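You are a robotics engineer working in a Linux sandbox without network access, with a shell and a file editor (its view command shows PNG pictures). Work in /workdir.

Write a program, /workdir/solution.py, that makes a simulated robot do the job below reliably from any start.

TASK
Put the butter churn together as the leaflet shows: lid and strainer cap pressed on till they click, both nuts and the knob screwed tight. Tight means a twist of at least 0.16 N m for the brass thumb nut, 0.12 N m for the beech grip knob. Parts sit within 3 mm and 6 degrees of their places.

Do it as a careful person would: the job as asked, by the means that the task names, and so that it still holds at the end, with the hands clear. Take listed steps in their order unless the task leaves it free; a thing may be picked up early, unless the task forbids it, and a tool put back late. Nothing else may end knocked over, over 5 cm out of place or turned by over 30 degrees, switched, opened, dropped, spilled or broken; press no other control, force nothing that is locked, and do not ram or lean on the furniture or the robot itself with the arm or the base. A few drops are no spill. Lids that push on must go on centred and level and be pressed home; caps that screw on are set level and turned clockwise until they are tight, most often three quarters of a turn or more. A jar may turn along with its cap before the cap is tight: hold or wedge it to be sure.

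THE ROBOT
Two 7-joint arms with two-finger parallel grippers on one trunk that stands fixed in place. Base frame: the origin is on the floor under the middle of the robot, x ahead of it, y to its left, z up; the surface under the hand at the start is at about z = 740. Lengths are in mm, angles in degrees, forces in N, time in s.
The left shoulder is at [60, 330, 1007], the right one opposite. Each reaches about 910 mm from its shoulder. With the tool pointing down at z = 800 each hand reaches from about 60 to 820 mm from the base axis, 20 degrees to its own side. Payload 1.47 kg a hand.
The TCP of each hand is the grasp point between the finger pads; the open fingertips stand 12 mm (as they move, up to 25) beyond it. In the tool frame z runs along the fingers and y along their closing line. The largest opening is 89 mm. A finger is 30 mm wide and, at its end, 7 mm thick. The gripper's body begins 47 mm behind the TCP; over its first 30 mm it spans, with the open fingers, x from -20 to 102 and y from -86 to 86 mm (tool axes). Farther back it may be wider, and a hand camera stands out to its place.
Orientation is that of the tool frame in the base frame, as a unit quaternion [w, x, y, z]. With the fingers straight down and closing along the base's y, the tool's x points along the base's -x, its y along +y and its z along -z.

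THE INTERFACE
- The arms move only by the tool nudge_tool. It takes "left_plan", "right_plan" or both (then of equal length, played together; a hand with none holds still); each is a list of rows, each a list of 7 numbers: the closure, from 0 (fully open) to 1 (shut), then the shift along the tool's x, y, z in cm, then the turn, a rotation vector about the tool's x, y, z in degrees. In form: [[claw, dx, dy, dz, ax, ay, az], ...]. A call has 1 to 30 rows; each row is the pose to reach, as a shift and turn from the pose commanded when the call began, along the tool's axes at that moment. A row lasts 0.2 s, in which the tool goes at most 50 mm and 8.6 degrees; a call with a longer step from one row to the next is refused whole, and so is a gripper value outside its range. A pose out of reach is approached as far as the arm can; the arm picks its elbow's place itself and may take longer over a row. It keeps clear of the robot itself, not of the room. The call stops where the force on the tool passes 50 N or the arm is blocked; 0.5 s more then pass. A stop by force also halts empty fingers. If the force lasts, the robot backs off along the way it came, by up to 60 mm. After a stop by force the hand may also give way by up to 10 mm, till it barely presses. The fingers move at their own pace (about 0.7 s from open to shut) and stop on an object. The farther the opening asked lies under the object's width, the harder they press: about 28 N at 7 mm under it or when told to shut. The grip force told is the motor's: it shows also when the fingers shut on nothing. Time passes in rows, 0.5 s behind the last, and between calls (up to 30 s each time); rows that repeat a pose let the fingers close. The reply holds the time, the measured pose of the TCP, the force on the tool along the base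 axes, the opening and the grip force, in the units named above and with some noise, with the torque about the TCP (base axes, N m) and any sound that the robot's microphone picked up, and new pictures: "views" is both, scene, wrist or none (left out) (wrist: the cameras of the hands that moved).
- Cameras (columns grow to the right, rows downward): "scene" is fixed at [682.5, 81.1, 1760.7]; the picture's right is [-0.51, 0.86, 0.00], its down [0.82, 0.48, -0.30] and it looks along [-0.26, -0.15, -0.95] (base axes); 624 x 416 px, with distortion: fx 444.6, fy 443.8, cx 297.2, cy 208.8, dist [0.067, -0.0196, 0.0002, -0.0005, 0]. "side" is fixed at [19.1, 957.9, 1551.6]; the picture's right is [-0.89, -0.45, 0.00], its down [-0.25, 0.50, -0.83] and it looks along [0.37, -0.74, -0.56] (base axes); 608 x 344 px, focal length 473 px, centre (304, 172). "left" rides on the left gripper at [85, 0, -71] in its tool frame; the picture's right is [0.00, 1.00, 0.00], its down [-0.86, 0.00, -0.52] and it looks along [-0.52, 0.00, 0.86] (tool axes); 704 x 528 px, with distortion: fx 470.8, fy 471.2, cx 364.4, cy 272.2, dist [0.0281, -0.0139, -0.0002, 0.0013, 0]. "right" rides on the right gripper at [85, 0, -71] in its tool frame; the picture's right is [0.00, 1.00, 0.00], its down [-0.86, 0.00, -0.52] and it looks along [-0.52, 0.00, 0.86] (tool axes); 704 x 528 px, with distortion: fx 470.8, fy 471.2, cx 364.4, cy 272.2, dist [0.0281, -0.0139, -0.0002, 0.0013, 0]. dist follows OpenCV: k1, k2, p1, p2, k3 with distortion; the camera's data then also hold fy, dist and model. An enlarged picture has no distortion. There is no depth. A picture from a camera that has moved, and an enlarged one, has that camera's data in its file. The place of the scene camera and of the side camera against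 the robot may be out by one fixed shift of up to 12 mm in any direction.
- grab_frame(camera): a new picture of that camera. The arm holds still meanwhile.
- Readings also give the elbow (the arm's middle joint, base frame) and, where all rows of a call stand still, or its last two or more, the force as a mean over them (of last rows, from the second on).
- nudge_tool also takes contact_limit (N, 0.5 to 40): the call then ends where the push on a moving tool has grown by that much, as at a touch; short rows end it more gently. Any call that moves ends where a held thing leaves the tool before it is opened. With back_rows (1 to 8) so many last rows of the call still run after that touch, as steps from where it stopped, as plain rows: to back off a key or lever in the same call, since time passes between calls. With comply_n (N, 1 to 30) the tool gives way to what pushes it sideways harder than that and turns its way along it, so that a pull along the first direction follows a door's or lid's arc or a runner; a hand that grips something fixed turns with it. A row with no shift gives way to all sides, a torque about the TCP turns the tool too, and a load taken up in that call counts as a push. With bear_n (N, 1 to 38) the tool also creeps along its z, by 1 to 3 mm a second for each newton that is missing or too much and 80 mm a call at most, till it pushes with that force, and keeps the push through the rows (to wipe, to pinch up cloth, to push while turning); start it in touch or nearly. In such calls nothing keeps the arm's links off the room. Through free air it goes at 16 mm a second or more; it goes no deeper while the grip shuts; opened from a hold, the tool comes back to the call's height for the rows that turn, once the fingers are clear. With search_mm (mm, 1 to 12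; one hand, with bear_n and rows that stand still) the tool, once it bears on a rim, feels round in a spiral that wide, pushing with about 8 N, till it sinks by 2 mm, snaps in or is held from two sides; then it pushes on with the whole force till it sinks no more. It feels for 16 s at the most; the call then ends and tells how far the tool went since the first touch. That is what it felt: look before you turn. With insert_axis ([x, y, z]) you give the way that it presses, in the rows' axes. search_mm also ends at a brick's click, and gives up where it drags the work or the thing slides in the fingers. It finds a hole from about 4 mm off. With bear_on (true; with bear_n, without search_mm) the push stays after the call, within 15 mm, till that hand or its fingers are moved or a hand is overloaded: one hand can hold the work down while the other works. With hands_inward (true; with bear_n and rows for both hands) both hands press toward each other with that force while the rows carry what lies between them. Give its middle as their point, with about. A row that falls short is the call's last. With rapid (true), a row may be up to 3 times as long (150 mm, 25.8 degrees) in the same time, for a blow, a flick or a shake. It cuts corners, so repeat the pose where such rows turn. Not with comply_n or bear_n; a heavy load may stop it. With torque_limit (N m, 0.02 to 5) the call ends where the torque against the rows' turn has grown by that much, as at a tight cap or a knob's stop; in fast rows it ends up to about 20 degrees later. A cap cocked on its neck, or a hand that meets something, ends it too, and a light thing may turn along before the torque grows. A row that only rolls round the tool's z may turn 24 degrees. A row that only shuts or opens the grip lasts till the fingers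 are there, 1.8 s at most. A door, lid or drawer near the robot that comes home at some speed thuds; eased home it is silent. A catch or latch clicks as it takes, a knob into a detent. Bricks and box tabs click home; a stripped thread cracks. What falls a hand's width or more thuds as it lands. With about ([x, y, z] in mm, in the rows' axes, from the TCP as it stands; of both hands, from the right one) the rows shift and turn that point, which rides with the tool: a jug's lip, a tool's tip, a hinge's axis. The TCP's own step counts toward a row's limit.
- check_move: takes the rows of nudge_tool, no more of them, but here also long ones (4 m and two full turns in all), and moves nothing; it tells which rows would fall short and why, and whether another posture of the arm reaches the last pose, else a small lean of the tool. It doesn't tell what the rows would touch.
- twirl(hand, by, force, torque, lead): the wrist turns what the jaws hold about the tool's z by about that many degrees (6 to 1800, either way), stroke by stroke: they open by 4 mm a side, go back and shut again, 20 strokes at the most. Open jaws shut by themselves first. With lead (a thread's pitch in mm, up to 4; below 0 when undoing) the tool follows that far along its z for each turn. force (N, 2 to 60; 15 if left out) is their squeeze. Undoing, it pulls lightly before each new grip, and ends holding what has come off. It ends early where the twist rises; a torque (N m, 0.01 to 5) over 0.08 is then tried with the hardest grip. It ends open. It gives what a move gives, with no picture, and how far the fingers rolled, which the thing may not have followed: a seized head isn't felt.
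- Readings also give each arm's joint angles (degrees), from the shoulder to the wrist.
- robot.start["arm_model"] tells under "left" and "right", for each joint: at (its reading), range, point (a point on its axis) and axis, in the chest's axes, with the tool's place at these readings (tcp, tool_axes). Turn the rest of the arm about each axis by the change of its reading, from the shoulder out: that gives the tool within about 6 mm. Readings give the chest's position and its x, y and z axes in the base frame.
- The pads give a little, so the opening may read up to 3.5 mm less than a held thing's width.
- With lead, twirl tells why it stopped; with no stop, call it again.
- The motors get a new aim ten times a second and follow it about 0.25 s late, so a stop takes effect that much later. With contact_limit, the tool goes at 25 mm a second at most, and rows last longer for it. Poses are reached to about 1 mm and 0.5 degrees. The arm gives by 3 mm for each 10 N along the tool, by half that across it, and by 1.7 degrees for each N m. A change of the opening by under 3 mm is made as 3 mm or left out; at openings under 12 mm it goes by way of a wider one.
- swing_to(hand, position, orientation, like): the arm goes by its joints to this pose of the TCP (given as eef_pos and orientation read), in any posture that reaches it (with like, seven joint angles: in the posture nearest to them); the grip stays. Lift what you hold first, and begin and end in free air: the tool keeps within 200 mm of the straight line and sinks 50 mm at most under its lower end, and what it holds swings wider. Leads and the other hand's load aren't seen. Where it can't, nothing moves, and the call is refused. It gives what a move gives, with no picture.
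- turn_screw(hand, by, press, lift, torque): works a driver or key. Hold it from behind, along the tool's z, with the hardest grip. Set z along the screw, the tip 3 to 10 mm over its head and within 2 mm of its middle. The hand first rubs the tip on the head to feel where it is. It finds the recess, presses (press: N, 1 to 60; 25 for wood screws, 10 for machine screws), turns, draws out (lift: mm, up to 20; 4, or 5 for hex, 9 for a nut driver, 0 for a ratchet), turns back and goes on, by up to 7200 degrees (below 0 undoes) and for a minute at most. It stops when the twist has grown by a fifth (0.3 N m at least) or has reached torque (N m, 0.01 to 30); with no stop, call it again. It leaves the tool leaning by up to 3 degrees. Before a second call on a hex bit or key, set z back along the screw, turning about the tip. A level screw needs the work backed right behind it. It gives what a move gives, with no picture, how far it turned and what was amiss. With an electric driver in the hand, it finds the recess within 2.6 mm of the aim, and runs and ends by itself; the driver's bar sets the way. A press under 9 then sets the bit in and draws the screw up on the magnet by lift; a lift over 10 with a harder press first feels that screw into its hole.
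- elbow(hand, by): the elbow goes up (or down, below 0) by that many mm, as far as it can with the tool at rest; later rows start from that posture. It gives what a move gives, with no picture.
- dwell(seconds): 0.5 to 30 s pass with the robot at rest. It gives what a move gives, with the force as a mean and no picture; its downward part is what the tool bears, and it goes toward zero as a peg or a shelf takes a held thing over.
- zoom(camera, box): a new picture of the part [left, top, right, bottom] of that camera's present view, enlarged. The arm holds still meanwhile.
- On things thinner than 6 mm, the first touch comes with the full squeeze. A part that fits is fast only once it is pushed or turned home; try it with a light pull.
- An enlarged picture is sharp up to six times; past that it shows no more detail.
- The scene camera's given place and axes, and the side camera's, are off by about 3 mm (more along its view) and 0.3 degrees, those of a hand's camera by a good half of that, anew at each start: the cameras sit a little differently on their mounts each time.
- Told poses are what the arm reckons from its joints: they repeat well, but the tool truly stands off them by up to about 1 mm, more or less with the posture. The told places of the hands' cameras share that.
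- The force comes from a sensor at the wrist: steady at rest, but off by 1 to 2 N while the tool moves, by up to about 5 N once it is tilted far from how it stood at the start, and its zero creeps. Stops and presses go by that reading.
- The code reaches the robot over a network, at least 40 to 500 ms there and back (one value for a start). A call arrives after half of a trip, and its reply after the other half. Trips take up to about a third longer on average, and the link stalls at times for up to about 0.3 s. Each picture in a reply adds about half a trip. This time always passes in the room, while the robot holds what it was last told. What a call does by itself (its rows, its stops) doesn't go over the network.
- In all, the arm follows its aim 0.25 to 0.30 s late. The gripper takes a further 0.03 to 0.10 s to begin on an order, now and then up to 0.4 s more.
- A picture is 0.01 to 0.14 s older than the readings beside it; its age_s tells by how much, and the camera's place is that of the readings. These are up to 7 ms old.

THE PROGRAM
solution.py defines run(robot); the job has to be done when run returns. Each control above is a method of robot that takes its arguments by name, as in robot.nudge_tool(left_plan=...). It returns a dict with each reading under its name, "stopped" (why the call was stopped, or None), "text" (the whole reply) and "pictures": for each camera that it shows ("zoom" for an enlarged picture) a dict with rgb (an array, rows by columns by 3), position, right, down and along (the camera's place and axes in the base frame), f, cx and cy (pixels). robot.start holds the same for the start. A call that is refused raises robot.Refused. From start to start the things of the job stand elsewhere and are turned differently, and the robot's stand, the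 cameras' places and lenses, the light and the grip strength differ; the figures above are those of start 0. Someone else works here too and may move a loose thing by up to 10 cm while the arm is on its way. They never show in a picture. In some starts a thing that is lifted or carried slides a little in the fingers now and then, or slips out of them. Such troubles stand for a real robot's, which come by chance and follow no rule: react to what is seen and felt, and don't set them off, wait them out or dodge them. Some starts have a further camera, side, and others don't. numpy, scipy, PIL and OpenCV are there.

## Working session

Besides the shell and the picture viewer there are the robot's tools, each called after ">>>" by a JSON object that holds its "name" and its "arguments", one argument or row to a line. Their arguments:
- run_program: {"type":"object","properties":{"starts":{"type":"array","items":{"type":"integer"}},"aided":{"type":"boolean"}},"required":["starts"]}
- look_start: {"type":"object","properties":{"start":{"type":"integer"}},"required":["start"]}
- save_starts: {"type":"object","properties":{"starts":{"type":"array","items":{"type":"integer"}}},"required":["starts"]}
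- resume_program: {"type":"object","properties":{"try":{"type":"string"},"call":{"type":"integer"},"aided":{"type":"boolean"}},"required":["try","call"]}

Start 0 reads:
clock: 0.0
left_eef_pos: [378.5, 98.4, 1096.9]
left_orientation: [-0.001, 0.0, 1.0, 0.0]
left_ft_force: [0.1, -0.1, 0.0]
left_wrist_torque: [0.0, 0.02, 0.0]
left_gripper_width: 88.8
left_gripper_force: 0.0
left_joint angles: [38.8, -16.0, -2.3, 112.1, -0.6, 84.0, -143.4]
left_elbow: [36.9, 350.9, 1303.0]
right_eef_pos: [416.2, -201.4, 1050.6]
right_orientation: [0.0, -0.001, 1.0, -0.002]
right_ft_force: [-0.1, 0.2, -0.1]
right_wrist_torque: [-0.02, -0.02, 0.0]
right_gripper_width: 88.8
right_gripper_force: 0.0
right_joint angles: [80.6, -32.1, -47.2, 121.7, -23.3, 82.2, -138.5]
right_elbow: [78.0, -460.1, 1274.0]
chest position: [-0.1, 0.2, 1007.0]
chest axes: [[1.0, 0.0004, 0.0], [-0.0004, 1.0, 0.0], [0.0, 0.0, 1.0]]
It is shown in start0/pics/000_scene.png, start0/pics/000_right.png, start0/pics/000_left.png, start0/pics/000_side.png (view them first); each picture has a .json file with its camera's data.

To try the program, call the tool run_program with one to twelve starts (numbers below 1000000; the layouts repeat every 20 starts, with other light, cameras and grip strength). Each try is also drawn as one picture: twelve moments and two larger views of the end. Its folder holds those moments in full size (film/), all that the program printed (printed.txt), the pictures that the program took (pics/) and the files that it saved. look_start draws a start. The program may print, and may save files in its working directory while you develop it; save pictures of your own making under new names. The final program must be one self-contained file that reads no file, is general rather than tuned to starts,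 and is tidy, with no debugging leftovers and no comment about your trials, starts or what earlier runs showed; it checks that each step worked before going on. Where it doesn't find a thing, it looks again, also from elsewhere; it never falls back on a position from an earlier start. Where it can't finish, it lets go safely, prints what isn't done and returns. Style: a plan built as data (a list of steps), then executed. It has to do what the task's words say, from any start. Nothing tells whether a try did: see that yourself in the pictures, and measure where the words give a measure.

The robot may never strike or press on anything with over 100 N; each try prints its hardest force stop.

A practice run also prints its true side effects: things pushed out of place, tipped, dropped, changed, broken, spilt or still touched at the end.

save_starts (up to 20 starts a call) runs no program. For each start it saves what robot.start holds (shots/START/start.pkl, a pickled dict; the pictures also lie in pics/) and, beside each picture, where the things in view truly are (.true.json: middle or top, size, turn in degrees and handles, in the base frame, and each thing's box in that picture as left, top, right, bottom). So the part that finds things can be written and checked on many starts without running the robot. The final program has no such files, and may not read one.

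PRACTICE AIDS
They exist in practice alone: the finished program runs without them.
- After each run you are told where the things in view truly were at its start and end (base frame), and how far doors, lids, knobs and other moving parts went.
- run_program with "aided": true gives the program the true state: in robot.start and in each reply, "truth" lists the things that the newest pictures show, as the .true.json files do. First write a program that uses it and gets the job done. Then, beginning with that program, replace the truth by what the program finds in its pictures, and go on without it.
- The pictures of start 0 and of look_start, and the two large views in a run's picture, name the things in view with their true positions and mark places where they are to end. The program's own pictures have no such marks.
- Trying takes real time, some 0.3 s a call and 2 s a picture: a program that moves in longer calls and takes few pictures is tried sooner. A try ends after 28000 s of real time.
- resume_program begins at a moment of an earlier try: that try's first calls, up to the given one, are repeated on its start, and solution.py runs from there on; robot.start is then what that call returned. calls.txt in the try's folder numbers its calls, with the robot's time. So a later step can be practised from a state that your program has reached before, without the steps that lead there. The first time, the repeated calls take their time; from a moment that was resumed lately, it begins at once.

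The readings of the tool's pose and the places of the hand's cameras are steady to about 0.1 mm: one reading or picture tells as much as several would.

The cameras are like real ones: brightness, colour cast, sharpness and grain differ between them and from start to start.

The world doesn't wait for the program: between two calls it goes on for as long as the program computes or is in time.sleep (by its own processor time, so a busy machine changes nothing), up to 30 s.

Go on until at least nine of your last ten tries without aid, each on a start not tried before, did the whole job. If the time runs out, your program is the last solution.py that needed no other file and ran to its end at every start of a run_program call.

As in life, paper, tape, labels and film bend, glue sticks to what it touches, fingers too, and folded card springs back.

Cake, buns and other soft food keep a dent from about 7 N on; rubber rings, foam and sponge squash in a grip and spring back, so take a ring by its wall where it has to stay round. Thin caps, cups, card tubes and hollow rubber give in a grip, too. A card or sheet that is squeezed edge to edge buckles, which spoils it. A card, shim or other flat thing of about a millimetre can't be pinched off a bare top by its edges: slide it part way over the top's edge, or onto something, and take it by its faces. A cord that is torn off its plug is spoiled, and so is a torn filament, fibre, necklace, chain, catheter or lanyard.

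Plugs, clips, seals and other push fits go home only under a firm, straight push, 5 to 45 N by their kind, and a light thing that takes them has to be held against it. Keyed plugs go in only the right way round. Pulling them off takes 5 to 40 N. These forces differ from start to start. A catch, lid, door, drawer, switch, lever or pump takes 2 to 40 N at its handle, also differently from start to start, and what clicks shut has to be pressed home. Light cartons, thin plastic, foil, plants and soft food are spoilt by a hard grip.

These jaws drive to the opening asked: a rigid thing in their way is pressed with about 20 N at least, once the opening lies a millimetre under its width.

```bash
cd /workdir; ls -laR . | head -60; for f in start0/pics/*.json; do echo $f; cat $f; echo; done; nproc; free -g; python3 -V
```

```text
.:
total 16
drwxr-xr-x  4 agent agent 4096 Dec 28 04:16 .
drwxr-xr-x 22 root  root  4096 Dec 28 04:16 ..
drwxr-xr-x  2 agent agent 4096 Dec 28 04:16 pics
drwxr-xr-x  3 agent agent 4096 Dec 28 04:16 start0

./pics:
total 8
drwxr-xr-x 2 agent agent 4096 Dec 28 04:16 .
drwxr-xr-x 4 agent agent 4096 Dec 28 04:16 ..

./start0:
total 12
drwxr-xr-x 3 agent agent 4096 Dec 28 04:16 .
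drwxr-xr-x 4 agent agent 4096 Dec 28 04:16 ..
drwxr-xr-x 2 agent agent 4096 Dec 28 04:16 pics

./start0/pics:
total 1660
drwxr-xr-x 2 agent agent   4096 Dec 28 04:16 .
drwxr-xr-x 3 agent agent   4096 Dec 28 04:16 ..
-rw-r--r-- 1 agent agent    269 Jan  1  1970 000_left.json
-rw-r--r-- 1 agent agent 459823 Jan  1  1970 000_left.png
-rw-r--r-- 1 agent agent    274 Jan  1  1970 000_right.json
-rw-r--r-- 1 agent agent 501462 Jan  1  1970 000_right.png
-rw-r--r-- 1 agent agent    273 Jan  1  1970 000_scene.json
-rw-r--r-- 1 agent agent 350283 Jan  1  1970 000_scene.png
-rw-r--r-- 1 agent agent    193 Jan  1  1970 000_side.json
-rw-r--r-- 1 agent agent 352543 Jan  1  1970 000_side.png
start0/pics/000_left.json
{"position": [293.1, 98.8, 1167.5], "right": [-0.0005, 1.0, 0.0003], "down": [0.857, 0.0002, 0.5153], "along": [0.5153, 0.0005, -0.857], "f": 470.8, "cx": 364.4, "cy": 272.2, "fy": 471.2, "dist": [0.0281, -0.0139, -0.0002, 0.0013, 0], "model": "radial", "age_s": 0.136}
start0/pics/000_right.json
{"position": [330.9, -201.7, 1121.6], "right": [-0.0026, 1.0, -0.0034], "down": [0.8556, 0.004, 0.5176], "along": [0.5176, -0.0016, -0.8556], "f": 470.8, "cx": 364.4, "cy": 272.2, "fy": 471.2, "dist": [0.0281, -0.0139, -0.0002, 0.0013, 0], "model": "radial", "age_s": 0.136}
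start0/pics/000_scene.json
{"position": [682.5, 81.1, 1760.7], "right": [-0.5053, 0.8629, 0.0], "down": [0.8234, 0.4821, -0.2994], "along": [-0.2584, -0.1513, -0.9541], "f": 444.6, "cx": 297.2, "cy": 208.8, "fy": 443.8, "dist": [0.067, -0.0196, 0.0002, -0.0005, 0], "model": "radial", "age_s": 0.132}
start0/pics/000_side.json
{"position": [19.1, 957.9, 1551.6], "right": [-0.8948, -0.4464, 0.0], "down": [-0.2495, 0.5002, -0.8292], "along": [0.3701, -0.742, -0.559], "f": 472.6, "cx": 304.0, "cy": 172.0, "age_s": 0.13}
2
               total        used        free      shared  buff/cache   available
Mem:               3           0           3           0           0           3
Swap:              0           0           0
Python 3.13.15
```

View /workdir/start0/pics/000_scene.png

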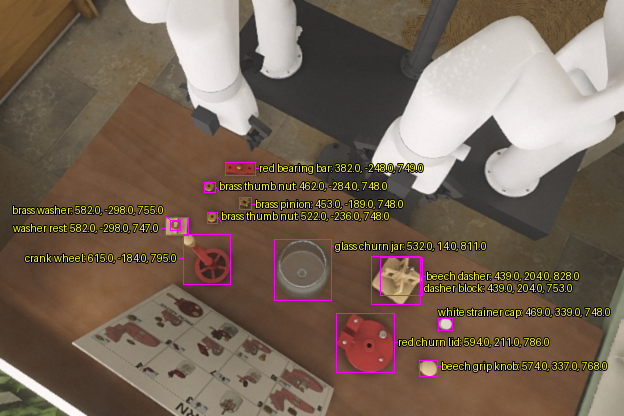

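View /workdir/start0/pics/000_right.png

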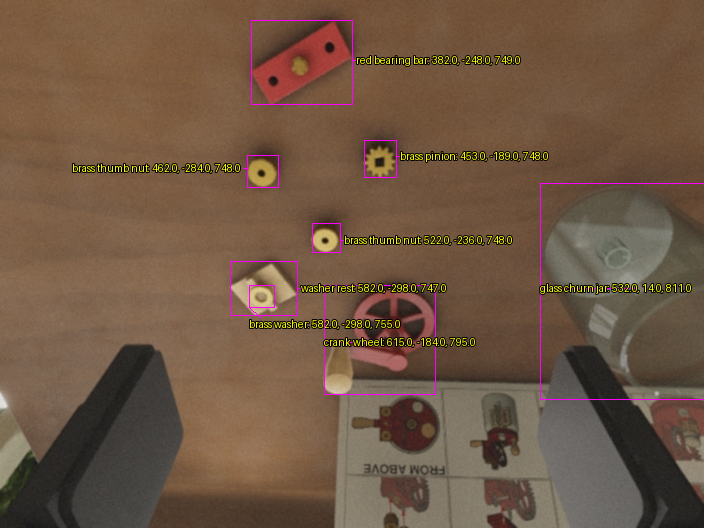

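View /workdir/start0/pics/000_left.png

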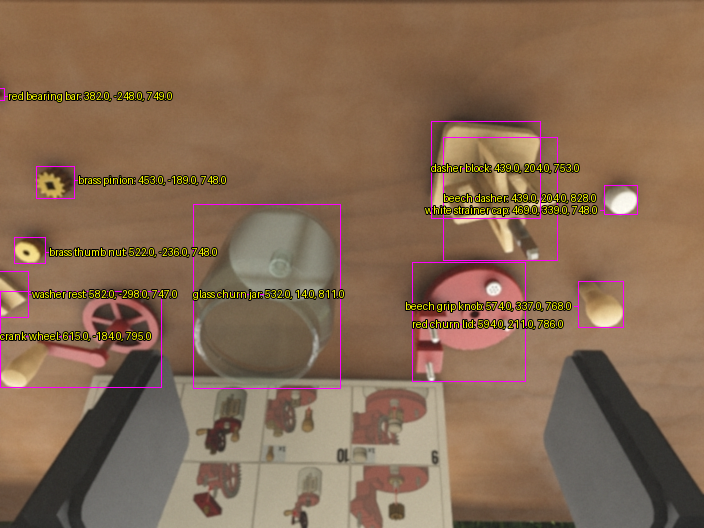

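View /workdir/start0/pics/000_side.png

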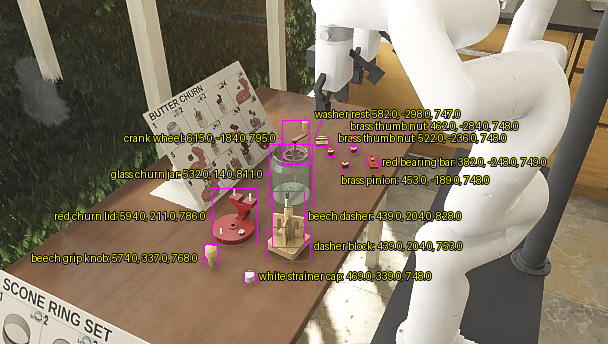

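>>> {"name": "save_starts", "arguments": {
  "starts": [0,1,2,3,4,5,6,7,8,9,10,11,12,13,14,15,16,17,18,19]
}}

```text
shots/0: start.pkl, pics/000_scene.true.json, pics/000_right.true.json, pics/000_left.true.json, pics/000_side.true.json
shots/1: start.pkl, pics/000_scene.true.json, pics/000_right.true.json, pics/000_left.true.json, pics/000_side.true.json
shots/2: start.pkl, pics/000_scene.true.json, pics/000_right.true.json, pics/000_left.true.json, pics/000_side.true.json
shots/3: start.pkl, pics/000_scene.true.json, pics/000_right.true.json, pics/000_left.true.json, pics/000_side.true.json
shots/4: start.pkl, pics/000_scene.true.json, pics/000_right.true.json, pics/000_left.true.json, pics/000_side.true.json
shots/5: start.pkl, pics/000_scene.true.json, pics/000_right.true.json, pics/000_left.true.json, pics/000_side.true.json
shots/6: start.pkl, pics/000_scene.true.json, pics/000_right.true.json, pics/000_left.true.json, pics/000_side.true.json
shots/7: start.pkl, pics/000_scene.true.json, pics/000_right.true.json, pics/000_left.true.json, pics/000_side.true.json
shots/8: start.pkl, pics/000_scene.true.json, pics/000_right.true.json, pics/000_left.true.json, pics/000_side.true.json
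shots/9: start.pkl, pics/000_scene.true.json, pics/000_right.true.json, pics/000_left.true.json, pics/000_side.true.json
shots/10: start.pkl, pics/000_scene.true.json, pics/000_right.true.json, pics/000_left.true.json, pics/000_side.true.json
shots/11: start.pkl, pics/000_scene.true.json, pics/000_right.true.json, pics/000_left.true.json, pics/000_side.true.json
shots/12: start.pkl, pics/000_scene.true.json, pics/000_right.true.json, pics/000_left.true.json, pics/000_side.true.json
shots/13: start.pkl, pics/000_scene.true.json, pics/000_right.true.json, pics/000_left.true.json, pics/000_side.true.json
shots/14: start.pkl, pics/000_scene.true.json, pics/000_right.true.json, pics/000_left.true.json, pics/000_side.true.json
shots/15: start.pkl, pics/000_scene.true.json, pics/000_right.true.json, pics/000_left.true.json, pics/000_side.true.json
shots/16: start.pkl, pics/000_scene.true.json, pics/000_right.true.json, pics/000_left.true.json, pics/000_side.true.json
shots/17: start.pkl, pics/000_scene.true.json, pics/000_right.true.json, pics/000_left.true.json, pics/000_side.true.json
shots/18: start.pkl, pics/000_scene.true.json, pics/000_right.true.json, pics/000_left.true.json, pics/000_side.true.json
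shots/19: start.pkl, pics/000_scene.true.json, pics/000_right.true.json, pics/000_left.true.json, pics/000_side.true.json
```

```bash
cd /workdir; ls -R shots/0 shots/1; for c in scene right left side; do echo $c; cat shots/0/pics/000_$c.true.json; echo; done; python3 -c "
import pickle
d=pickle.load(open('shots/0/start.pkl','rb'))
for k,v in d.items():
    if k=='pictures':
        for c,p in v.items(): print(c,{a:(b.shape if hasattr(b,'shape') else b) for a,b in p.items()})
    else: print(k,v)
"; pip list 2>/dev/null
```

```text
shots/0:
pics
start.pkl

shots/0/pics:
000_left.json
000_left.png
000_left.true.json
000_right.json
000_right.png
000_right.true.json
000_scene.json
000_scene.png
000_scene.true.json
000_side.json
000_side.png
000_side.true.json

shots/1:
pics
start.pkl

shots/1/pics:
000_left.json
000_left.png
000_left.true.json
000_right.json
000_right.png
000_right.true.json
000_scene.json
000_scene.png
000_scene.true.json
000_side.json
000_side.png
000_side.true.json
scene
{"time_s": 0.0, "things": [{"name": "glass churn jar", "centre": [532.0, 14.0, 811.0], "size": [116.0, 116.0, 142.0], "yaw": -103.0, "tilt": 0, "foot_top_z": [740.0, 882.0], "box": [274, 239, 331, 300]}, {"name": "beech dasher", "centre": [439.0, 204.0, 828.0], "size": [76.0, 76.0, 164.0], "yaw": -76.0, "tilt": 0, "foot_top_z": [746.0, 910.0], "box": [380, 257, 422, 295]}, {"name": "brass washer", "centre": [582.0, -298.0, 755.0], "size": [23.0, 22.0, 3.0], "yaw": -59.0, "tilt": 0, "foot_top_z": [754.0, 757.0], "box": [170, 220, 180, 230]}, {"name": "brass pinion", "centre": [453.0, -189.0, 748.0], "size": [23.0, 23.0, 16.0], "yaw": -87.0, "tilt": 0, "foot_top_z": [740.0, 756.0], "box": [239, 197, 251, 209]}, {"name": "crank wheel", "centre": [615.0, -184.0, 795.0], "size": [103.0, 80.0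, 111.0], "yaw": -106.0, "tilt": 0, "foot_top_z": [740.0, 851.0], "box": [183, 234, 230, 284]}, {"name": "red bearing bar", "centre": [382.0, -248.0, 749.0], "size": [26.0, 70.0, 19.0], "yaw": 28.0, "tilt": 0, "foot_top_z": [740.0, 759.0], "box": [225, 162, 255, 175]}, {"name": "red churn lid", "centre": [594.0, 211.0, 786.0], "size": [122.0, 113.0, 93.0], "yaw": -90.0, "tilt": 0, "foot_top_z": [740.0, 833.0], "box": [336, 313, 394, 372]}, {"name": "brass thumb nut", "centre": [522.0, -236.0, 748.0], "size": [23.0, 23.0, 17.0], "yaw": -106.0, "tilt": 0, "foot_top_z": [740.0, 757.0], "box": [207, 212, 217, 223]}, {"name": "brass thumb nut", "centre": [462.0, -284.0, 748.0], "size": [23.0, 23.0, 17.0], "yaw": -97.0, "tilt": 0, "foot_top_z": [740.0, 757.0], "box": [204, 182, 215, 192]}, {"name": "white strainer cap", "centre": [469.0, 339.0, 748.0], "size": [23.0, 23.0, 17.0], "yaw": -98.0, "tilt": 0, "foot_top_z": [740.0, 757.0], "box": [438, 318, 452, 330]}, {"name": "beech grip knob", "centre": [574.0, 337.0, 768.0], "size": [30.0, 30.0, 55.0], "yaw": -126.0, "tilt": 0, "foot_top_z": [740.0, 795.0], "box": [419, 360, 437, 376]}, {"name": "washer rest", "centre": [582.0, -298.0, 747.0], "size": [50.0, 40.0, 14.0], "yaw": -59.0, "tilt": 0, "foot_top_z": [740.0, 754.0], "box": [165, 217, 188, 235]}, {"name": "dasher block", "centre": [439.0, 204.0, 753.0], "size": [80.0, 80.0, 26.0], "yaw": -96.0, "tilt": 0, "foot_top_z": [740.0, 766.0], "box": [371, 256, 420, 304]}]}
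right
{"time_s": 0.0, "things": [{"name": "glass churn jar", "centre": [532.0, 14.0, 811.0], "size": [116.0, 116.0, 142.0], "yaw": -103.0, "tilt": 0, "foot_top_z": [740.0, 882.0], "box": [540, 183, 733, 399]}, {"name": "beech dasher", "centre": [439.0, 204.0, 828.0], "size": [76.0, 76.0, 164.0], "yaw": -76.0, "tilt": 0, "foot_top_z": [746.0, 910.0]}, {"name": "brass washer", "centre": [582.0, -298.0, 755.0], "size": [23.0, 22.0, 3.0], "yaw": -59.0, "tilt": 0, "foot_top_z": [754.0, 757.0], "box": [249, 285, 274, 307]}, {"name": "brass pinion", "centre": [453.0, -189.0, 748.0], "size": [23.0, 23.0, 16.0], "yaw": -87.0, "tilt": 0, "foot_top_z": [740.0, 756.0], "box": [364, 140, 396, 177]}, {"name": "crank wheel", "centre": [615.0, -184.0, 795.0], "size": [103.0, 80.0, 111.0], "yaw": -106.0, "tilt": 0, "foot_top_z": [740.0, 851.0], "box": [324, 285, 435, 394]}, {"name": "red bearing bar", "centre": [382.0, -248.0, 749.0], "size": [26.0, 70.0, 19.0], "yaw": 28.0, "tilt": 0, "foot_top_z": [740.0, 759.0], "box": [251, 20, 352, 104]}, {"name": "red churn lid", "centre": [594.0, 211.0, 786.0], "size": [122.0, 113.0, 93.0], "yaw": -90.0, "tilt": 0, "foot_top_z": [740.0, 833.0]}, {"name": "brass thumb nut", "centre": [522.0, -236.0, 748.0], "size": [23.0, 23.0, 17.0], "yaw": -106.0, "tilt": 0, "foot_top_z": [740.0, 757.0], "box": [312, 223, 340, 252]}, {"name": "brass thumb nut", "centre": [462.0, -284.0, 748.0], "size": [23.0, 23.0, 17.0], "yaw": -97.0, "tilt": 0, "foot_top_z": [740.0, 757.0], "box": [247, 155, 278, 187]}, {"name": "white strainer cap", "centre": [469.0, 339.0, 748.0], "size": [23.0, 23.0, 17.0], "yaw": -98.0, "tilt": 0, "foot_top_z": [740.0, 757.0]}, {"name": "beech grip knob", "centre": [574.0, 337.0, 768.0], "size": [30.0, 30.0, 55.0], "yaw": -126.0, "tilt": 0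, "foot_top_z": [740.0, 795.0]}, {"name": "washer rest", "centre": [582.0, -298.0, 747.0], "size": [50.0, 40.0, 14.0], "yaw": -59.0, "tilt": 0, "foot_top_z": [740.0, 754.0], "box": [230, 261, 297, 315]}, {"name": "dasher block", "centre": [439.0, 204.0, 753.0], "size": [80.0, 80.0, 26.0], "yaw": -96.0, "tilt": 0, "foot_top_z": [740.0, 766.0]}]}
left
{"time_s": 0.0, "things": [{"name": "glass churn jar", "centre": [532.0, 14.0, 811.0], "size": [116.0, 116.0, 142.0], "yaw": -103.0, "tilt": 0, "foot_top_z": [740.0, 882.0], "box": [193, 204, 340, 388]}, {"name": "beech dasher", "centre": [439.0, 204.0, 828.0], "size": [76.0, 76.0, 164.0], "yaw": -76.0, "tilt": 0, "foot_top_z": [746.0, 910.0], "box": [443, 137, 557, 260]}, {"name": "brass washer", "centre": [582.0, -298.0, 755.0], "size": [23.0, 22.0, 3.0], "yaw": -59.0, "tilt": 0, "foot_top_z": [754.0, 757.0]}, {"name": "brass pinion", "centre": [453.0, -189.0, 748.0], "size": [23.0, 23.0, 16.0], "yaw": -87.0, "tilt": 0, "foot_top_z": [740.0, 756.0], "box": [36, 166, 74, 198]}, {"name": "crank wheel", "centre": [615.0, -184.0, 795.0], "size": [103.0, 80.0, 111.0], "yaw": -106.0, "tilt": 0, "foot_top_z": [740.0, 851.0], "box": [0, 291, 161, 387]}, {"name": "red bearing bar", "centre": [382.0, -248.0, 749.0], "size": [26.0, 70.0, 19.0], "yaw": 28.0, "tilt": 0, "foot_top_z": [740.0, 759.0], "box": [-3, 88, 4, 100]}, {"name": "red churn lid", "centre": [594.0, 211.0, 786.0], "size": [122.0, 113.0, 93.0], "yaw": -90.0, "tilt": 0, "foot_top_z": [740.0, 833.0], "box": [412, 262, 525, 381]}, {"name": "brass thumb nut", "centre": [522.0, -236.0, 748.0], "size": [23.0, 23.0, 17.0], "yaw": -106.0, "tilt": 0, "foot_top_z": [740.0, 757.0], "box": [14, 237, 45, 263]}, {"name": "brass thumb nut", "centre": [462.0, -284.0, 748.0], "size": [23.0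, 23.0, 17.0], "yaw": -97.0, "tilt": 0, "foot_top_z": [740.0, 757.0]}, {"name": "white strainer cap", "centre": [469.0, 339.0, 748.0], "size": [23.0, 23.0, 17.0], "yaw": -98.0, "tilt": 0, "foot_top_z": [740.0, 757.0], "box": [604, 185, 637, 214]}, {"name": "beech grip knob", "centre": [574.0, 337.0, 768.0], "size": [30.0, 30.0, 55.0], "yaw": -126.0, "tilt": 0, "foot_top_z": [740.0, 795.0], "box": [578, 281, 623, 327]}, {"name": "washer rest", "centre": [582.0, -298.0, 747.0], "size": [50.0, 40.0, 14.0], "yaw": -59.0, "tilt": 0, "foot_top_z": [740.0, 754.0], "box": [-2, 271, 28, 317]}, {"name": "dasher block", "centre": [439.0, 204.0, 753.0], "size": [80.0, 80.0, 26.0], "yaw": -96.0, "tilt": 0, "foot_top_z": [740.0, 766.0], "box": [431, 121, 540, 218]}]}
side
{"time_s": 0.0, "things": [{"name": "glass churn jar", "centre": [532.0, 14.0, 811.0], "size": [116.0, 116.0, 142.0], "yaw": -103.0, "tilt": 0, "foot_top_z": [740.0, 882.0], "box": [269, 144, 312, 207]}, {"name": "beech dasher", "centre": [439.0, 204.0, 828.0], "size": [76.0, 76.0, 164.0], "yaw": -76.0, "tilt": 0, "foot_top_z": [746.0, 910.0], "box": [272, 191, 304, 247]}, {"name": "brass washer", "centre": [582.0, -298.0, 755.0], "size": [23.0, 22.0, 3.0], "yaw": -59.0, "tilt": 0, "foot_top_z": [754.0, 757.0]}, {"name": "brass pinion", "centre": [453.0, -189.0, 748.0], "size": [23.0, 23.0, 16.0], "yaw": -87.0, "tilt": 0, "foot_top_z": [740.0, 756.0], "box": [341, 161, 349, 169]}, {"name": "crank wheel", "centre": [615.0, -184.0, 795.0], "size": [103.0, 80.0, 111.0], "yaw": -106.0, "tilt": 0, "foot_top_z": [740.0, 851.0], "box": [282, 120, 309, 164]}, {"name": "red bearing bar", "centre": [382.0, -248.0, 749.0], "size": [26.0, 70.0, 19.0], "yaw": 28.0, "tilt": 0, "foot_top_z": [740.0, 759.0], "box": [367, 155, 378, 169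]}, {"name": "red churn lid", "centre": [594.0, 211.0, 786.0], "size": [122.0, 113.0, 93.0], "yaw": -90.0, "tilt": 0, "foot_top_z": [740.0, 833.0], "box": [212, 188, 257, 245]}, {"name": "brass thumb nut", "centre": [522.0, -236.0, 748.0], "size": [23.0, 23.0, 17.0], "yaw": -106.0, "tilt": 0, "foot_top_z": [740.0, 757.0], "box": [327, 149, 334, 156]}, {"name": "brass thumb nut", "centre": [462.0, -284.0, 748.0], "size": [23.0, 23.0, 17.0], "yaw": -97.0, "tilt": 0, "foot_top_z": [740.0, 757.0], "box": [350, 146, 357, 153]}, {"name": "white strainer cap", "centre": [469.0, 339.0, 748.0], "size": [23.0, 23.0, 17.0], "yaw": -98.0, "tilt": 0, "foot_top_z": [740.0, 757.0], "box": [244, 271, 255, 283]}, {"name": "beech grip knob", "centre": [574.0, 337.0, 768.0], "size": [30.0, 30.0, 55.0], "yaw": -126.0, "tilt": 0, "foot_top_z": [740.0, 795.0], "box": [204, 244, 218, 267]}, {"name": "washer rest", "centre": [582.0, -298.0, 747.0], "size": [50.0, 40.0, 14.0], "yaw": -59.0, "tilt": 0, "foot_top_z": [740.0, 754.0], "box": [315, 137, 328, 146]}, {"name": "dasher block", "centre": [439.0, 204.0, 753.0], "size": [80.0, 80.0, 26.0], "yaw": -96.0, "tilt": 0, "foot_top_z": [740.0, 766.0], "box": [267, 227, 310, 261]}]}
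stopped None
text clock: 0.0
left_eef_pos: [378.5, 98.4, 1096.9]
left_orientation: [-0.001, 0.0, 1.0, 0.0]
left_ft_force: [0.1, -0.1, 0.0]
left_wrist_torque: [0.0, 0.02, 0.0]
left_gripper_width: 88.8
left_gripper_force: 0.0
left_joint angles: [38.8, -16.0, -2.3, 112.1, -0.6, 84.0, -143.4]
left_elbow: [36.9, 350.9, 1303.0]
right_eef_pos: [416.2, -201.4, 1050.6]
right_orientation: [0.0, -0.001, 1.0, -0.002]
right_ft_force: [-0.1, 0.2, -0.1]
right_wrist_torque: [-0.02, -0.02, 0.0]
right_gripper_width: 88.8
right_gripper_force: 0.0
right_joint angles: [80.6, -32.1, -47.2, 121.7, -23.3, 82.2, -138.5]
right_elbow: [78.0, -460.1, 1274.0]
chest position: [-0.1, 0.2, 1007.0]
chest axes: [[1.0, 0.0004, 0.0], [-0.0004, 1.0, 0.0], [0.0, 0.0, 1.0]]
clock 0.0
left_eef_pos [378.5, 98.4, 1096.9]
left_orientation [-0.001, 0.0, 1.0, 0.0]
left_ft_force [0.1, -0.1, 0.0]
left_wrist_torque [0.0, 0.02, 0.0]
left_gripper_width 88.8
left_gripper_force 0.0
left_joint angles [38.8, -16.0, -2.3, 112.1, -0.6, 84.0, -143.4]
left_elbow [36.9, 350.9, 1303.0]
right_eef_pos [416.2, -201.4, 1050.6]
right_orientation [0.0, -0.001, 1.0, -0.002]
right_ft_force [-0.1, 0.2, -0.1]
right_wrist_torque [-0.02, -0.02, 0.0]
right_gripper_width 88.8
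right_gripper_force 0.0
right_joint angles [80.6, -32.1, -47.2, 121.7, -23.3, 82.2, -138.5]
right_elbow [78.0, -460.1, 1274.0]
chest position [-0.1, 0.2, 1007.0]
chest axes [[1.0, 0.0004, 0.0], [-0.0004, 1.0, 0.0], [0.0, 0.0, 1.0]]
scene {'position': (3,), 'right': (3,), 'down': (3,), 'along': (3,), 'f': 444.6, 'cx': 297.2, 'cy': 208.8, 'fy': 443.8, 'dist': (5,), 'model': 'radial', 'age_s': 0.132, 'rgb': (416, 624, 3)}
right {'position': (3,), 'right': (3,), 'down': (3,), 'along': (3,), 'f': 470.8, 'cx': 364.4, 'cy': 272.2, 'fy': 471.2, 'dist': (5,), 'model': 'radial', 'age_s': 0.136, 'rgb': (528, 704, 3)}
left {'position': (3,), 'right': (3,), 'down': (3,), 'along': (3,), 'f': 470.8, 'cx': 364.4, 'cy': 272.2, 'fy': 471.2, 'dist': (5,), 'model': 'radial', 'age_s': 0.136, 'rgb': (528, 704, 3)}
side {'position': (3,), 'right': (3,), 'down': (3,), 'along': (3,), 'f': 472.6, 'cx': 304.0, 'cy': 172.0, 'age_s': 0.13, 'rgb': (344, 608, 3)}
arm_model {'left': {'at': [38.77, -16.04, -2.31, 112.1, -0.61, 84.05, -143.41], 'range': [[-175.0, 175.0], [-116.0, 118.0], [-175.0, 175.0], [-3.0, 181.0], [-175.0, 175.0], [-95.0, 178.0], [-175.0, 175.0]], 'point': [[60.0, 330.0, 0.0], [60.0, 330.0, 0.0], [-3.1, 380.7, 281.6], [37.5, 350.8, 296.1], [318.0, 143.5, 336.9], [318.0, 143.5, 336.9], [378.8, 98.2, 239.8]], 'axis': [[0.0, 0.0, -1.0], [0.6262, 0.7797, 0.0], [0.2155, -0.173, -0.9611], [0.5954, 0.8033, -0.0111], [-0.7982, 0.5931, 0.1057], [0.5964, 0.8027, -0.0006], [0.002, -0.0007, 1.0]], 'slides': [False, False, False, False, False, False, False], 'tcp': [378.5, 98.3, 90.0], 'tool_axes': [[-1.0, 0.0004, 0.002], [0.0004, 1.0, 0.0007], [-0.002, 0.0007, -1.0]]}, 'right': {'at': [80.64, -32.08, -47.22, 121.66, -23.32, 82.17, -138.53], 'range': [[-175.0, 175.0], [-116.0, 118.0], [-175.0, 175.0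], [-3.0, 181.0], [-175.0, 175.0], [-95.0, 178.0], [-175.0, 175.0]], 'point': [[60.0, -330.0, 0.0], [60.0, -330.0, 0.0], [34.7, -483.5, 248.3], [77.6, -460.0, 267.2], [359.1, -251.4, 290.6], [359.1, -251.4, 290.6], [416.1, -201.2, 193.5]], 'axis': [[0.0, 0.0, 1.0], [-0.9867, 0.1626, 0.0], [-0.0863, -0.524, 0.8473], [-0.5691, 0.724, 0.3898], [0.7414, 0.6568, -0.1376], [-0.6634, 0.7483, -0.0025], [0.0006, -0.0028, -1.0]], 'slides': [False, False, False, False, False, False, False], 'tcp': [416.2, -201.6, 43.7], 'tool_axes': [[-1.0, -0.0016, -0.0006], [-0.0016, 1.0, -0.0028], [0.0006, -0.0028, -1.0]]}}
```

```bash
cd /workdir; cat > tab.py <<'E'
import json,pickle
for s in range(20):
    t=json.load(open(f'shots/{s}/pics/000_scene.true.json'))['things']
    d=pickle.load(open(f'shots/{s}/start.pkl','rb'))
    print('---',s,d['left_eef_pos'],d['right_eef_pos'],d['chest position'],d['chest axes'][0],{k:(p['rgb'].shape[:2],p['f']) for k,p in d['pictures'].items()})
    for x in t: print('   %-20s'%x['name'],x['centre'],x['size'],x['yaw'],x['foot_top_z'])
E
python3 tab.py | head -150
python3 -c "
from PIL import Image
ims=[Image.open(f'shots/{s}/pics/000_scene.png').convert('RGB') for s in range(20)]
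print([i.size for i in ims])
W=Image.new('RGB',(500*4,340*5))
for k,i in enumerate(ims):
    i=i.copy(); i.thumbnail((500,340)); W.paste(i,(k%4*500,k//4*340))
W.save('/tmp/all_scene.png')
"
```

```text
--- 0 [378.5, 98.4, 1096.9] [416.2, -201.4, 1050.6] [-0.1, 0.2, 1007.0] [1.0, 0.0004, 0.0] {'scene': ((416, 624), 444.6), 'right': ((528, 704), 470.8), 'left': ((528, 704), 470.8), 'side': ((344, 608), 472.6)}
   glass churn jar      [532.0, 14.0, 811.0] [116.0, 116.0, 142.0] -103.0 [740.0, 882.0]
   beech dasher         [439.0, 204.0, 828.0] [76.0, 76.0, 164.0] -76.0 [746.0, 910.0]
   brass washer         [582.0, -298.0, 755.0] [23.0, 22.0, 3.0] -59.0 [754.0, 757.0]
   brass pinion         [453.0, -189.0, 748.0] [23.0, 23.0, 16.0] -87.0 [740.0, 756.0]
   crank wheel          [615.0, -184.0, 795.0] [103.0, 80.0, 111.0] -106.0 [740.0, 851.0]
   red bearing bar      [382.0, -248.0, 749.0] [26.0, 70.0, 19.0] 28.0 [740.0, 759.0]
   red churn lid        [594.0, 211.0, 786.0] [122.0, 113.0, 93.0] -90.0 [740.0, 833.0]
   brass thumb nut      [522.0, -236.0, 748.0] [23.0, 23.0, 17.0] -106.0 [740.0, 757.0]
   brass thumb nut      [462.0, -284.0, 748.0] [23.0, 23.0, 17.0] -97.0 [740.0, 757.0]
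   white strainer cap   [469.0, 339.0, 748.0] [23.0, 23.0, 17.0] -98.0 [740.0, 757.0]
   beech grip knob      [574.0, 337.0, 768.0] [30.0, 30.0, 55.0] -126.0 [740.0, 795.0]
   washer rest          [582.0, -298.0, 747.0] [50.0, 40.0, 14.0] -59.0 [740.0, 754.0]
   dasher block         [439.0, 204.0, 753.0] [80.0, 80.0, 26.0] -96.0 [740.0, 766.0]
--- 1 [441.2, 139.6, 1057.3] [361.3, -151.3, 1096.2] [0.0, -0.1, 1007.0] [1.0, 0.0004, 0.0] {'scene': ((416, 624), 541.4), 'right': ((528, 704), 470.8), 'left': ((528, 704), 470.8), 'side': ((344, 608), 445.1)}
   glass churn jar      [523.0, 17.0, 811.0] [116.0, 116.0, 142.0] -96.0 [740.0, 882.0]
   beech dasher         [462.0, 158.0, 828.0] [76.0, 76.0, 164.0] -48.0 [746.0, 910.0]
   brass washer         [533.0, -271.0, 755.0] [23.0, 22.0, 3.0] -84.0 [754.0, 757.0]
   brass pinion         [439.0, -171.0, 748.0] [23.0, 23.0, 16.0] -114.0 [740.0, 756.0]
   crank wheel          [526.0, -146.0, 795.0] [103.0, 80.0, 111.0] -94.0 [740.0, 851.0]
   red bearing bar      [376.0, -124.0, 749.0] [26.0, 70.0, 19.0] 33.0 [740.0, 759.0]
   red churn lid        [628.0, 283.0, 786.0] [122.0, 113.0, 93.0] -89.0 [740.0, 833.0]
   brass thumb nut      [586.0, -245.0, 748.0] [23.0, 23.0, 17.0] -108.0 [740.0, 757.0]
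   brass thumb nut      [526.0, -330.0, 748.0] [23.0, 23.0, 17.0] -101.0 [740.0, 757.0]
   white strainer cap   [378.0, 260.0, 748.0] [23.0, 23.0, 17.0] -63.0 [740.0, 757.0]
   beech grip knob      [510.0, 333.0, 768.0] [30.0, 30.0, 55.0] -97.0 [740.0, 795.0]
   dasher block         [462.0, 158.0, 753.0] [80.0, 80.0, 26.0] -68.0 [740.0, 766.0]
   washer rest          [533.0, -271.0, 747.0] [50.0, 40.0, 14.0] -84.0 [740.0, 754.0]
   leaflet              [765.0, -37.0, 873.0] [420.0, 193.0, 265.0] -91.0 [740.0, 1005.0]
--- 2 [371.8, 123.2, 1124.7] [401.6, -228.6, 1094.8] [0.0, 0.1, 1007.0] [1.0, 0.0004, 0.0] {'scene': ((416, 624), 401.8), 'right': ((528, 704), 470.8), 'left': ((528, 704), 470.8), 'side': ((344, 608), 388.7)}
   glass churn jar      [510.0, 39.0, 811.0] [116.0, 116.0, 142.0] -95.0 [740.0, 882.0]
   beech dasher         [493.0, 227.0, 828.0] [76.0, 76.0, 164.0] -95.0 [746.0, 910.0]
   brass washer         [694.0, -306.0, 755.0] [23.0, 22.0, 3.0] -67.0 [754.0, 757.0]
   brass pinion         [479.0, -148.0, 748.0] [23.0, 23.0, 16.0] -83.0 [740.0, 756.0]
   crank wheel          [610.0, -161.0, 795.0] [103.0, 80.0, 111.0] -94.0 [740.0, 851.0]
   red bearing bar      [382.0, -207.0, 749.0] [26.0, 70.0, 19.0] 14.0 [740.0, 759.0]
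   red churn lid        [628.0, 244.0, 786.0] [122.0, 113.0, 93.0] -91.0 [740.0, 833.0]
   brass thumb nut      [450.0, -292.0, 748.0] [23.0, 23.0, 17.0] -107.0 [740.0, 757.0]
   brass thumb nut      [475.0, -341.0, 748.0] [23.0, 23.0, 17.0] -61.0 [740.0, 757.0]
   white strainer cap   [558.0, 362.0, 748.0] [23.0, 23.0, 17.0] -72.0 [740.0, 757.0]
   beech grip knob      [387.0, 365.0, 768.0] [30.0, 30.0, 55.0] -94.0 [740.0, 795.0]
   dasher block         [493.0, 227.0, 753.0] [80.0, 80.0, 26.0] -115.0 [740.0, 766.0]
--- 3 [365.3, 141.7, 1082.9] [430.1, -171.3, 1026.1] [-0.1, 0.0, 1007.1] [1.0, 0.0004, 0.0] {'scene': ((416, 624), 453.3), 'right': ((528, 704), 470.8), 'left': ((528, 704), 470.8), 'side': ((344, 608), 367.4)}
   glass churn jar      [519.0, 27.0, 811.0] [116.0, 116.0, 142.0] -104.0 [740.0, 882.0]
   beech dasher         [393.0, 186.0, 828.0] [76.0, 76.0, 164.0] -77.0 [746.0, 910.0]
   brass washer         [629.0, -327.0, 755.0] [23.0, 22.0, 3.0] -78.0 [754.0, 757.0]
   brass pinion         [367.0, -34.0, 748.0] [23.0, 23.0, 16.0] -110.0 [740.0, 756.0]
   crank wheel          [636.0, -176.0, 795.0] [103.0, 80.0, 111.0] -94.0 [740.0, 851.0]
   red bearing bar      [551.0, -129.0, 749.0] [26.0, 70.0, 19.0] 19.0 [740.0, 759.0]
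   red churn lid        [614.0, 208.0, 786.0] [122.0, 113.0, 93.0] -80.0 [740.0, 833.0]
   brass thumb nut      [482.0, -278.0, 748.0] [23.0, 23.0, 17.0] -101.0 [740.0, 757.0]
   brass thumb nut      [531.0, -273.0, 748.0] [23.0, 23.0, 17.0] -112.0 [740.0, 757.0]
   white strainer cap   [442.0, 301.0, 748.0] [23.0, 23.0, 17.0] -60.0 [740.0, 757.0]
   beech grip knob      [514.0, 398.0, 768.0] [30.0, 30.0, 55.0] -64.0 [740.0, 795.0]
   dasher block         [393.0, 186.0, 753.0] [80.0, 80.0, 26.0] -97.0 [740.0, 766.0]
   washer rest          [629.0, -327.0, 747.0] [50.0, 40.0, 14.0] -78.0 [740.0, 754.0]
--- 4 [429.1, 173.7, 1064.5] [409.4, -216.9, 1053.5] [-0.0, 0.1, 1007.0] [1.0, 0.0004, 0.0] {'scene': ((416, 624), 488.7), 'right': ((528, 704), 470.8), 'left': ((528, 704), 470.8), 'side': ((344, 608), 420.3)}
   glass churn jar      [481.0, 15.0, 811.0] [116.0, 116.0, 142.0] -92.0 [740.0, 882.0]
   beech dasher         [383.0, 223.0, 828.0] [76.0, 76.0, 164.0] -80.0 [746.0, 910.0]
   brass washer         [607.0, -257.0, 755.0] [23.0, 22.0, 3.0] -105.0 [754.0, 757.0]
   brass pinion         [456.0, -95.0, 748.0] [23.0, 23.0, 16.0] -99.0 [740.0, 756.0]
   crank wheel          [565.0, -127.0, 795.0] [103.0, 80.0, 111.0] -112.0 [740.0, 851.0]
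   red bearing bar      [388.0, -164.0, 749.0] [26.0, 70.0, 19.0] 15.0 [740.0, 759.0]
   red churn lid        [625.0, 304.0, 786.0] [122.0, 113.0, 93.0] -90.0 [740.0, 833.0]
   brass thumb nut      [465.0, -250.0, 748.0] [23.0, 23.0, 17.0] -98.0 [740.0, 757.0]
   brass thumb nut      [399.0, -326.0, 748.0] [23.0, 23.0, 17.0] -115.0 [740.0, 757.0]
   white strainer cap   [505.0, 296.0, 748.0] [23.0, 23.0, 17.0] -119.0 [740.0, 757.0]
   beech grip knob      [406.0, 329.0, 768.0] [30.0, 30.0, 55.0] -86.0 [740.0, 795.0]
   dasher block         [383.0, 223.0, 753.0] [80.0, 80.0, 26.0] -100.0 [740.0, 766.0]
   washer rest          [607.0, -257.0, 747.0] [50.0, 40.0, 14.0] -105.0 [740.0, 754.0]
--- 5 [410.9, 212.8, 1071.9] [344.3, -187.2, 1107.5] [0.0, -0.0, 1006.9] [1.0, 0.0, 0.0] {'scene': ((416, 624), 472.7), 'right': ((528, 704), 470.8), 'left': ((528, 704), 470.8), 'side': ((344, 608), 472.6)}
   glass churn jar      [462.0, 33.0, 811.0] [116.0, 116.0, 142.0] -92.0 [740.0, 882.0]
   beech dasher         [443.0, 157.0, 828.0] [76.0, 76.0, 164.0] -76.0 [746.0, 910.0]
   brass washer         [616.0, -301.0, 755.0] [23.0, 22.0, 3.0] -98.0 [754.0, 757.0]
   brass pinion         [393.0, -83.0, 748.0] [23.0, 23.0, 16.0] -101.0 [740.0, 756.0]
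   crank wheel          [628.0, -144.0, 795.0] [103.0, 80.0, 111.0] -68.0 [740.0, 851.0]
   red bearing bar      [533.0, -142.0, 749.0] [26.0, 70.0, 19.0] 15.0 [740.0, 759.0]
   red churn lid        [596.0, 242.0, 786.0] [122.0, 113.0, 93.0] -98.0 [740.0, 833.0]
   brass thumb nut      [449.0, -193.0, 748.0] [23.0, 23.0, 17.0] -96.0 [740.0, 757.0]
   brass thumb nut      [528.0, -256.0, 748.0] [23.0, 23.0, 17.0] -117.0 [740.0, 757.0]
   white strainer cap   [429.0, 301.0, 748.0] [23.0, 23.0, 17.0] -107.0 [740.0, 757.0]
   beech grip knob      [603.0, 363.0, 768.0] [30.0, 30.0, 55.0] -81.0 [740.0, 795.0]
   dasher block         [443.0, 157.0, 753.0] [80.0, 80.0, 26.0] -96.0 [740.0, 766.0]
--- 6 [420.0, 193.2, 1031.2] [426.3, -181.9, 1040.0] [-0.1, 0.1, 1007.1] [1.0, 0.0004, 0.0] {'scene': ((416, 624), 427.8), 'right': ((528, 704), 470.8), 'left': ((528, 704), 470.8), 'side': ((344, 608), 472.6)}
   glass churn jar      [522.0, -12.0, 811.0] [116.0, 116.0, 142.0] -74.0 [740.0, 882.0]
   beech dasher         [412.0, 182.0, 828.0] [76.0, 76.0, 164.0] -34.0 [746.0, 910.0]
   brass washer         [737.0, -295.0, 755.0] [23.0, 22.0, 3.0] -80.0 [754.0, 757.0]
   brass pinion         [402.0, -29.0, 748.0] [23.0, 23.0, 16.0] -63.0 [740.0, 756.0]
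   crank wheel          [620.0, -201.0, 795.0] [103.0, 80.0, 111.0] -75.0 [740.0, 851.0]
   red bearing bar      [384.0, -225.0, 749.0] [26.0, 70.0, 19.0] 21.0 [740.0, 759.0]
   red churn lid        [611.0, 233.0, 786.0] [122.0, 113.0, 93.0] -115.0 [740.0, 833.0]
   brass thumb nut      [386.0, -156.0, 748.0] [23.0, 23.0, 17.0] -62.0 [740.0, 757.0]
   brass thumb nut      [543.0, -350.0, 748.0] [23.0, 23.0, 17.0] -126.0 [740.0, 757.0]
   white strainer cap   [436.0, 360.0, 748.0] [23.0, 23.0, 17.0] -103.0 [740.0, 757.0]
   beech grip knob      [584.0, 373.0, 768.0] [30.0, 30.0, 55.0] -66.0 [740.0, 795.0]
   dasher block         [412.0, 182.0, 753.0] [80.0, 80.0, 26.0] -54.0 [740.0, 766.0]
   washer rest          [737.0, -295.0, 747.0] [50.0, 40.0, 14.0] -80.0 [740.0, 754.0]
--- 7 [376.9, 108.4, 1079.3] [402.4, -229.5, 1054.9] [0.1, 0.1, 1007.0] [1.0, 0.0004, 0.0] {'scene': ((416, 624), 549.5), 'right': ((528, 704), 470.8), 'left': ((528, 704), 470.8), 'side': ((344, 608), 472.6)}
   glass churn jar      [512.0, 25.0, 811.0] [116.0, 116.0, 142.0] -62.0 [740.0, 882.0]
   beech dasher         [427.0, 218.0, 828.0] [76.0, 76.0, 164.0] -54.0 [746.0, 910.0]
   brass washer         [614.0, -311.0, 755.0] [23.0, 22.0, 3.0] -110.0 [754.0, 757.0]
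   brass pinion         [416.0, -173.0, 748.0] [23.0, 23.0, 16.0] -51.0 [740.0, 756.0]
   crank wheel          [603.0, -167.0, 795.0] [103.0, 80.0, 111.0] -74.0 [740.0, 851.0]
   red bearing bar      [440.0, -288.0, 749.0] [26.0, 70.0, 19.0] 33.0 [740.0, 759.0]
   red churn lid        [614.0, 217.0, 786.0] [122.0, 113.0, 93.0] -82.0 [740.0, 833.0]
   brass thumb nut      [483.0, -202.0, 748.0] [23.0, 23.0, 17.0] -114.0 [740.0, 757.0]
   brass thumb nut      [553.0, -308.0, 748.0] [23.0, 23.0, 17.0] -104.0 [740.0, 757.0]
   white strainer cap   [422.0, 350.0, 748.0] [23.0, 23.0, 17.0] -108.0 [740.0, 757.0]
   beech grip knob      [588.0, 382.0, 768.0] [30.0, 30.0, 55.0] -116.0 [740.0, 795.0]
   dasher block         [427.0, 218.0, 753.0] [80.0, 80.0, 26.0] -74.0 [740.0, 766.0]
   washer rest          [614.0, -311.0, 747.0] [50.0, 40.0, 14.0] -110.0 [740.0, 754.0]
--- 8 [432.8, 162.6, 1035.3] [391.8, -245.8, 1082.0] [0.1, -0.1, 1007.0] [1.0, 0.0004, 0.0] {'scene': ((416, 624), 555.8), 'right': ((528, 704), 470.8), 'left': ((528, 704), 470.8), 'side': ((344, 608), 398.9)}
   glass churn jar      [477.0, 34.0, 811.0] [116.0, 116.0, 142.0] -81.0 [740.0, 882.0]
   beech dasher         [430.0, 229.0, 828.0] [76.0, 76.0, 164.0] -98.0 [746.0, 910.0]
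   brass washer         [639.0, -344.0, 755.0] [23.0, 22.0, 3.0] -65.0 [754.0, 757.0]
   brass pinion         [435.0, -122.0, 748.0] [23.0, 23.0, 16.0] -71.0 [740.0, 756.0]
   crank wheel          [610.0, -169.0, 795.0] [103.0, 80.0, 111.0] -59.0 [740.0, 851.0]
   red bearing bar      [514.0, -129.0, 749.0] [26.0, 70.0, 19.0] -10.0 [740.0, 759.0]
   red churn lid        [596.0, 190.0, 786.0] [122.0, 113.0, 93.0] -80.0 [740.0, 833.0]
   brass thumb nut      [508.0, -265.0, 748.0] [23.0, 23.0, 17.0] -73.0 [740.0, 757.0]
   brass thumb nut      [483.0, -354.0, 748.0] [23.0, 23.0, 17.0] -121.0 [740.0, 757.0]
   white strainer cap   [534.0, 296.0, 748.0] [23.0, 23.0, 17.0] -78.0 [740.0, 757.0]
   beech grip knob      [585.0, 322.0, 768.0] [30.0, 30.0, 55.0] -99.0 [740.0, 795.0]
   dasher block         [430.0, 229.0, 753.0] [80.0, 80.0, 26.0] -118.0 [740.0, 766.0]
   washer rest          [639.0, -344.0, 747.0] [50.0, 40.0, 14.0] -65.0 [740.0, 754.0]
--- 9 [434.4, 159.7, 1041.4] [423.4, -187.1, 1064.2] [0.1, -0.1, 1007.0] [1.0, 0.0004, 0.0] {'scene': ((416, 624), 474.4), 'right': ((528, 704), 470.8), 'left': ((528, 704), 470.8), 'side': ((344, 608), 396.3)}
   glass churn jar      [478.0, 3.0, 811.0] [116.0, 116.0, 142.0] -90.0 [740.0, 882.0]
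   beech dasher         [388.0, 175.0, 828.0] [76.0, 76.0, 164.0] -88.0 [746.0, 910.0]
   brass washer         [647.0, -302.0, 755.0] [23.0, 22.0, 3.0] -82.0 [754.0, 757.0]
   brass pinion         [344.0, -104.0, 748.0] [23.0, 23.0, 16.0] -108.0 [740.0, 756.0]
   crank wheel          [621.0, -122.0, 795.0] [103.0, 80.0, 111.0] -80.0 [740.0, 851.0]
   red bearing bar      [507.0, -143.0, 749.0] [26.0, 70.0, 19.0] 17.0 [740.0, 759.0]
   red churn lid        [609.0, 221.0, 786.0] [122.0, 113.0, 93.0] -91.0 [740.0, 833.0]
   brass thumb nut      [406.0, -190.0, 748.0] [23.0, 23.0, 17.0] -108.0 [740.0, 757.0]
   brass thumb nut      [536.0, -264.0, 748.0] [23.0, 23.0, 17.0] -71.0 [740.0, 757.0]
   white strainer cap   [507.0, 246.0, 748.0] [23.0, 23.0, 17.0] -96.0 [740.0, 757.0]
   beech grip knob      [586.0, 319.0, 768.0] [30.0, 30.0, 55.0] -103.0 [740.0, 795.0]
   dasher block         [388.0, 175.0, 753.0] [80.0, 80.0, 26.0] -108.0 [740.0, 766.0]
   washer rest          [647.0, -302.0, 747.0] [50.0, 40.0, 14.0] -82.0 [740.0, 754.0]
   leaflet              [826.0, 97.0, 873.0] [420.0, 193.0, 265.0] -78.0 [740.0, 1005.0]
--- 10 [433.9, 159.8, 1040.2] [361.8, -150.8, 1103.9] [-0.0, 0.1, 1007.2] [1.0, 0.0004, 0.0] {'scene': ((416, 624), 509.0), 'right': ((528, 704), 470.8), 'left': ((528, 704), 470.8), 'side': ((344, 608), 400.1)}
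   glass churn jar      [490.0, 26.0, 811.0] [116.0, 116.0, 142.0] -88.0 [740.0, 882.0]
   beech dasher         [376.0, 220.0, 828.0] [76.0, 76.0, 164.0] -61.0 [746.0, 910.0]
   brass washer         [622.0, -249.0, 755.0] [23.0, 22.0, 3.0] -102.0 [754.0, 757.0]
   brass pinion         [474.0, -122.0, 748.0] [23.0, 23.0, 16.0] -88.0 [740.0, 756.0]
   crank wheel          [604.0, -132.0, 795.0] [103.0, 80.0, 111.0] -73.0 [740.0, 851.0]
   red bearing bar      [384.0, -198.0, 749.0] [26.0, 70.0, 19.0] -11.0 [740.0, 759.0]
   red churn lid        [629.0, 220.0, 786.0] [122.0, 113.0, 93.0] -83.0 [740.0, 833.0]
   brass thumb nut      [510.0, -251.0, 748.0] [23.0, 23.0, 17.0] -101.0 [740.0, 757.0]
   brass thumb nut      [442.0, -341.0, 748.0] [23.0, 23.0, 17.0] -75.0 [740.0, 757.0]
[(624, 416), (624, 416), (624, 416), (624, 416), (624, 416), (624, 416), (624, 416), (624, 416), (624, 416), (624, 416), (624, 416), (624, 416), (624, 416), (624, 416), (624, 416), (624, 416), (624, 416), (624, 416), (624, 416), (624, 416)]Traceback (most recent call last):
  File "/workdir/tab.py", line 6, in <module>
    for x in t: print('   %-20s'%x['name'],x['centre'],x['size'],x['yaw'],x['foot_top_z'])
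                ~~~~~^^^^^^^^^^^^^^^^^^^^^^^^^^^^^^^^^^^^^^^^^^^^^^^^^^^^^^^^^^^^^^^^^^^^^
BrokenPipeError: [Errno 32] Broken pipe
```

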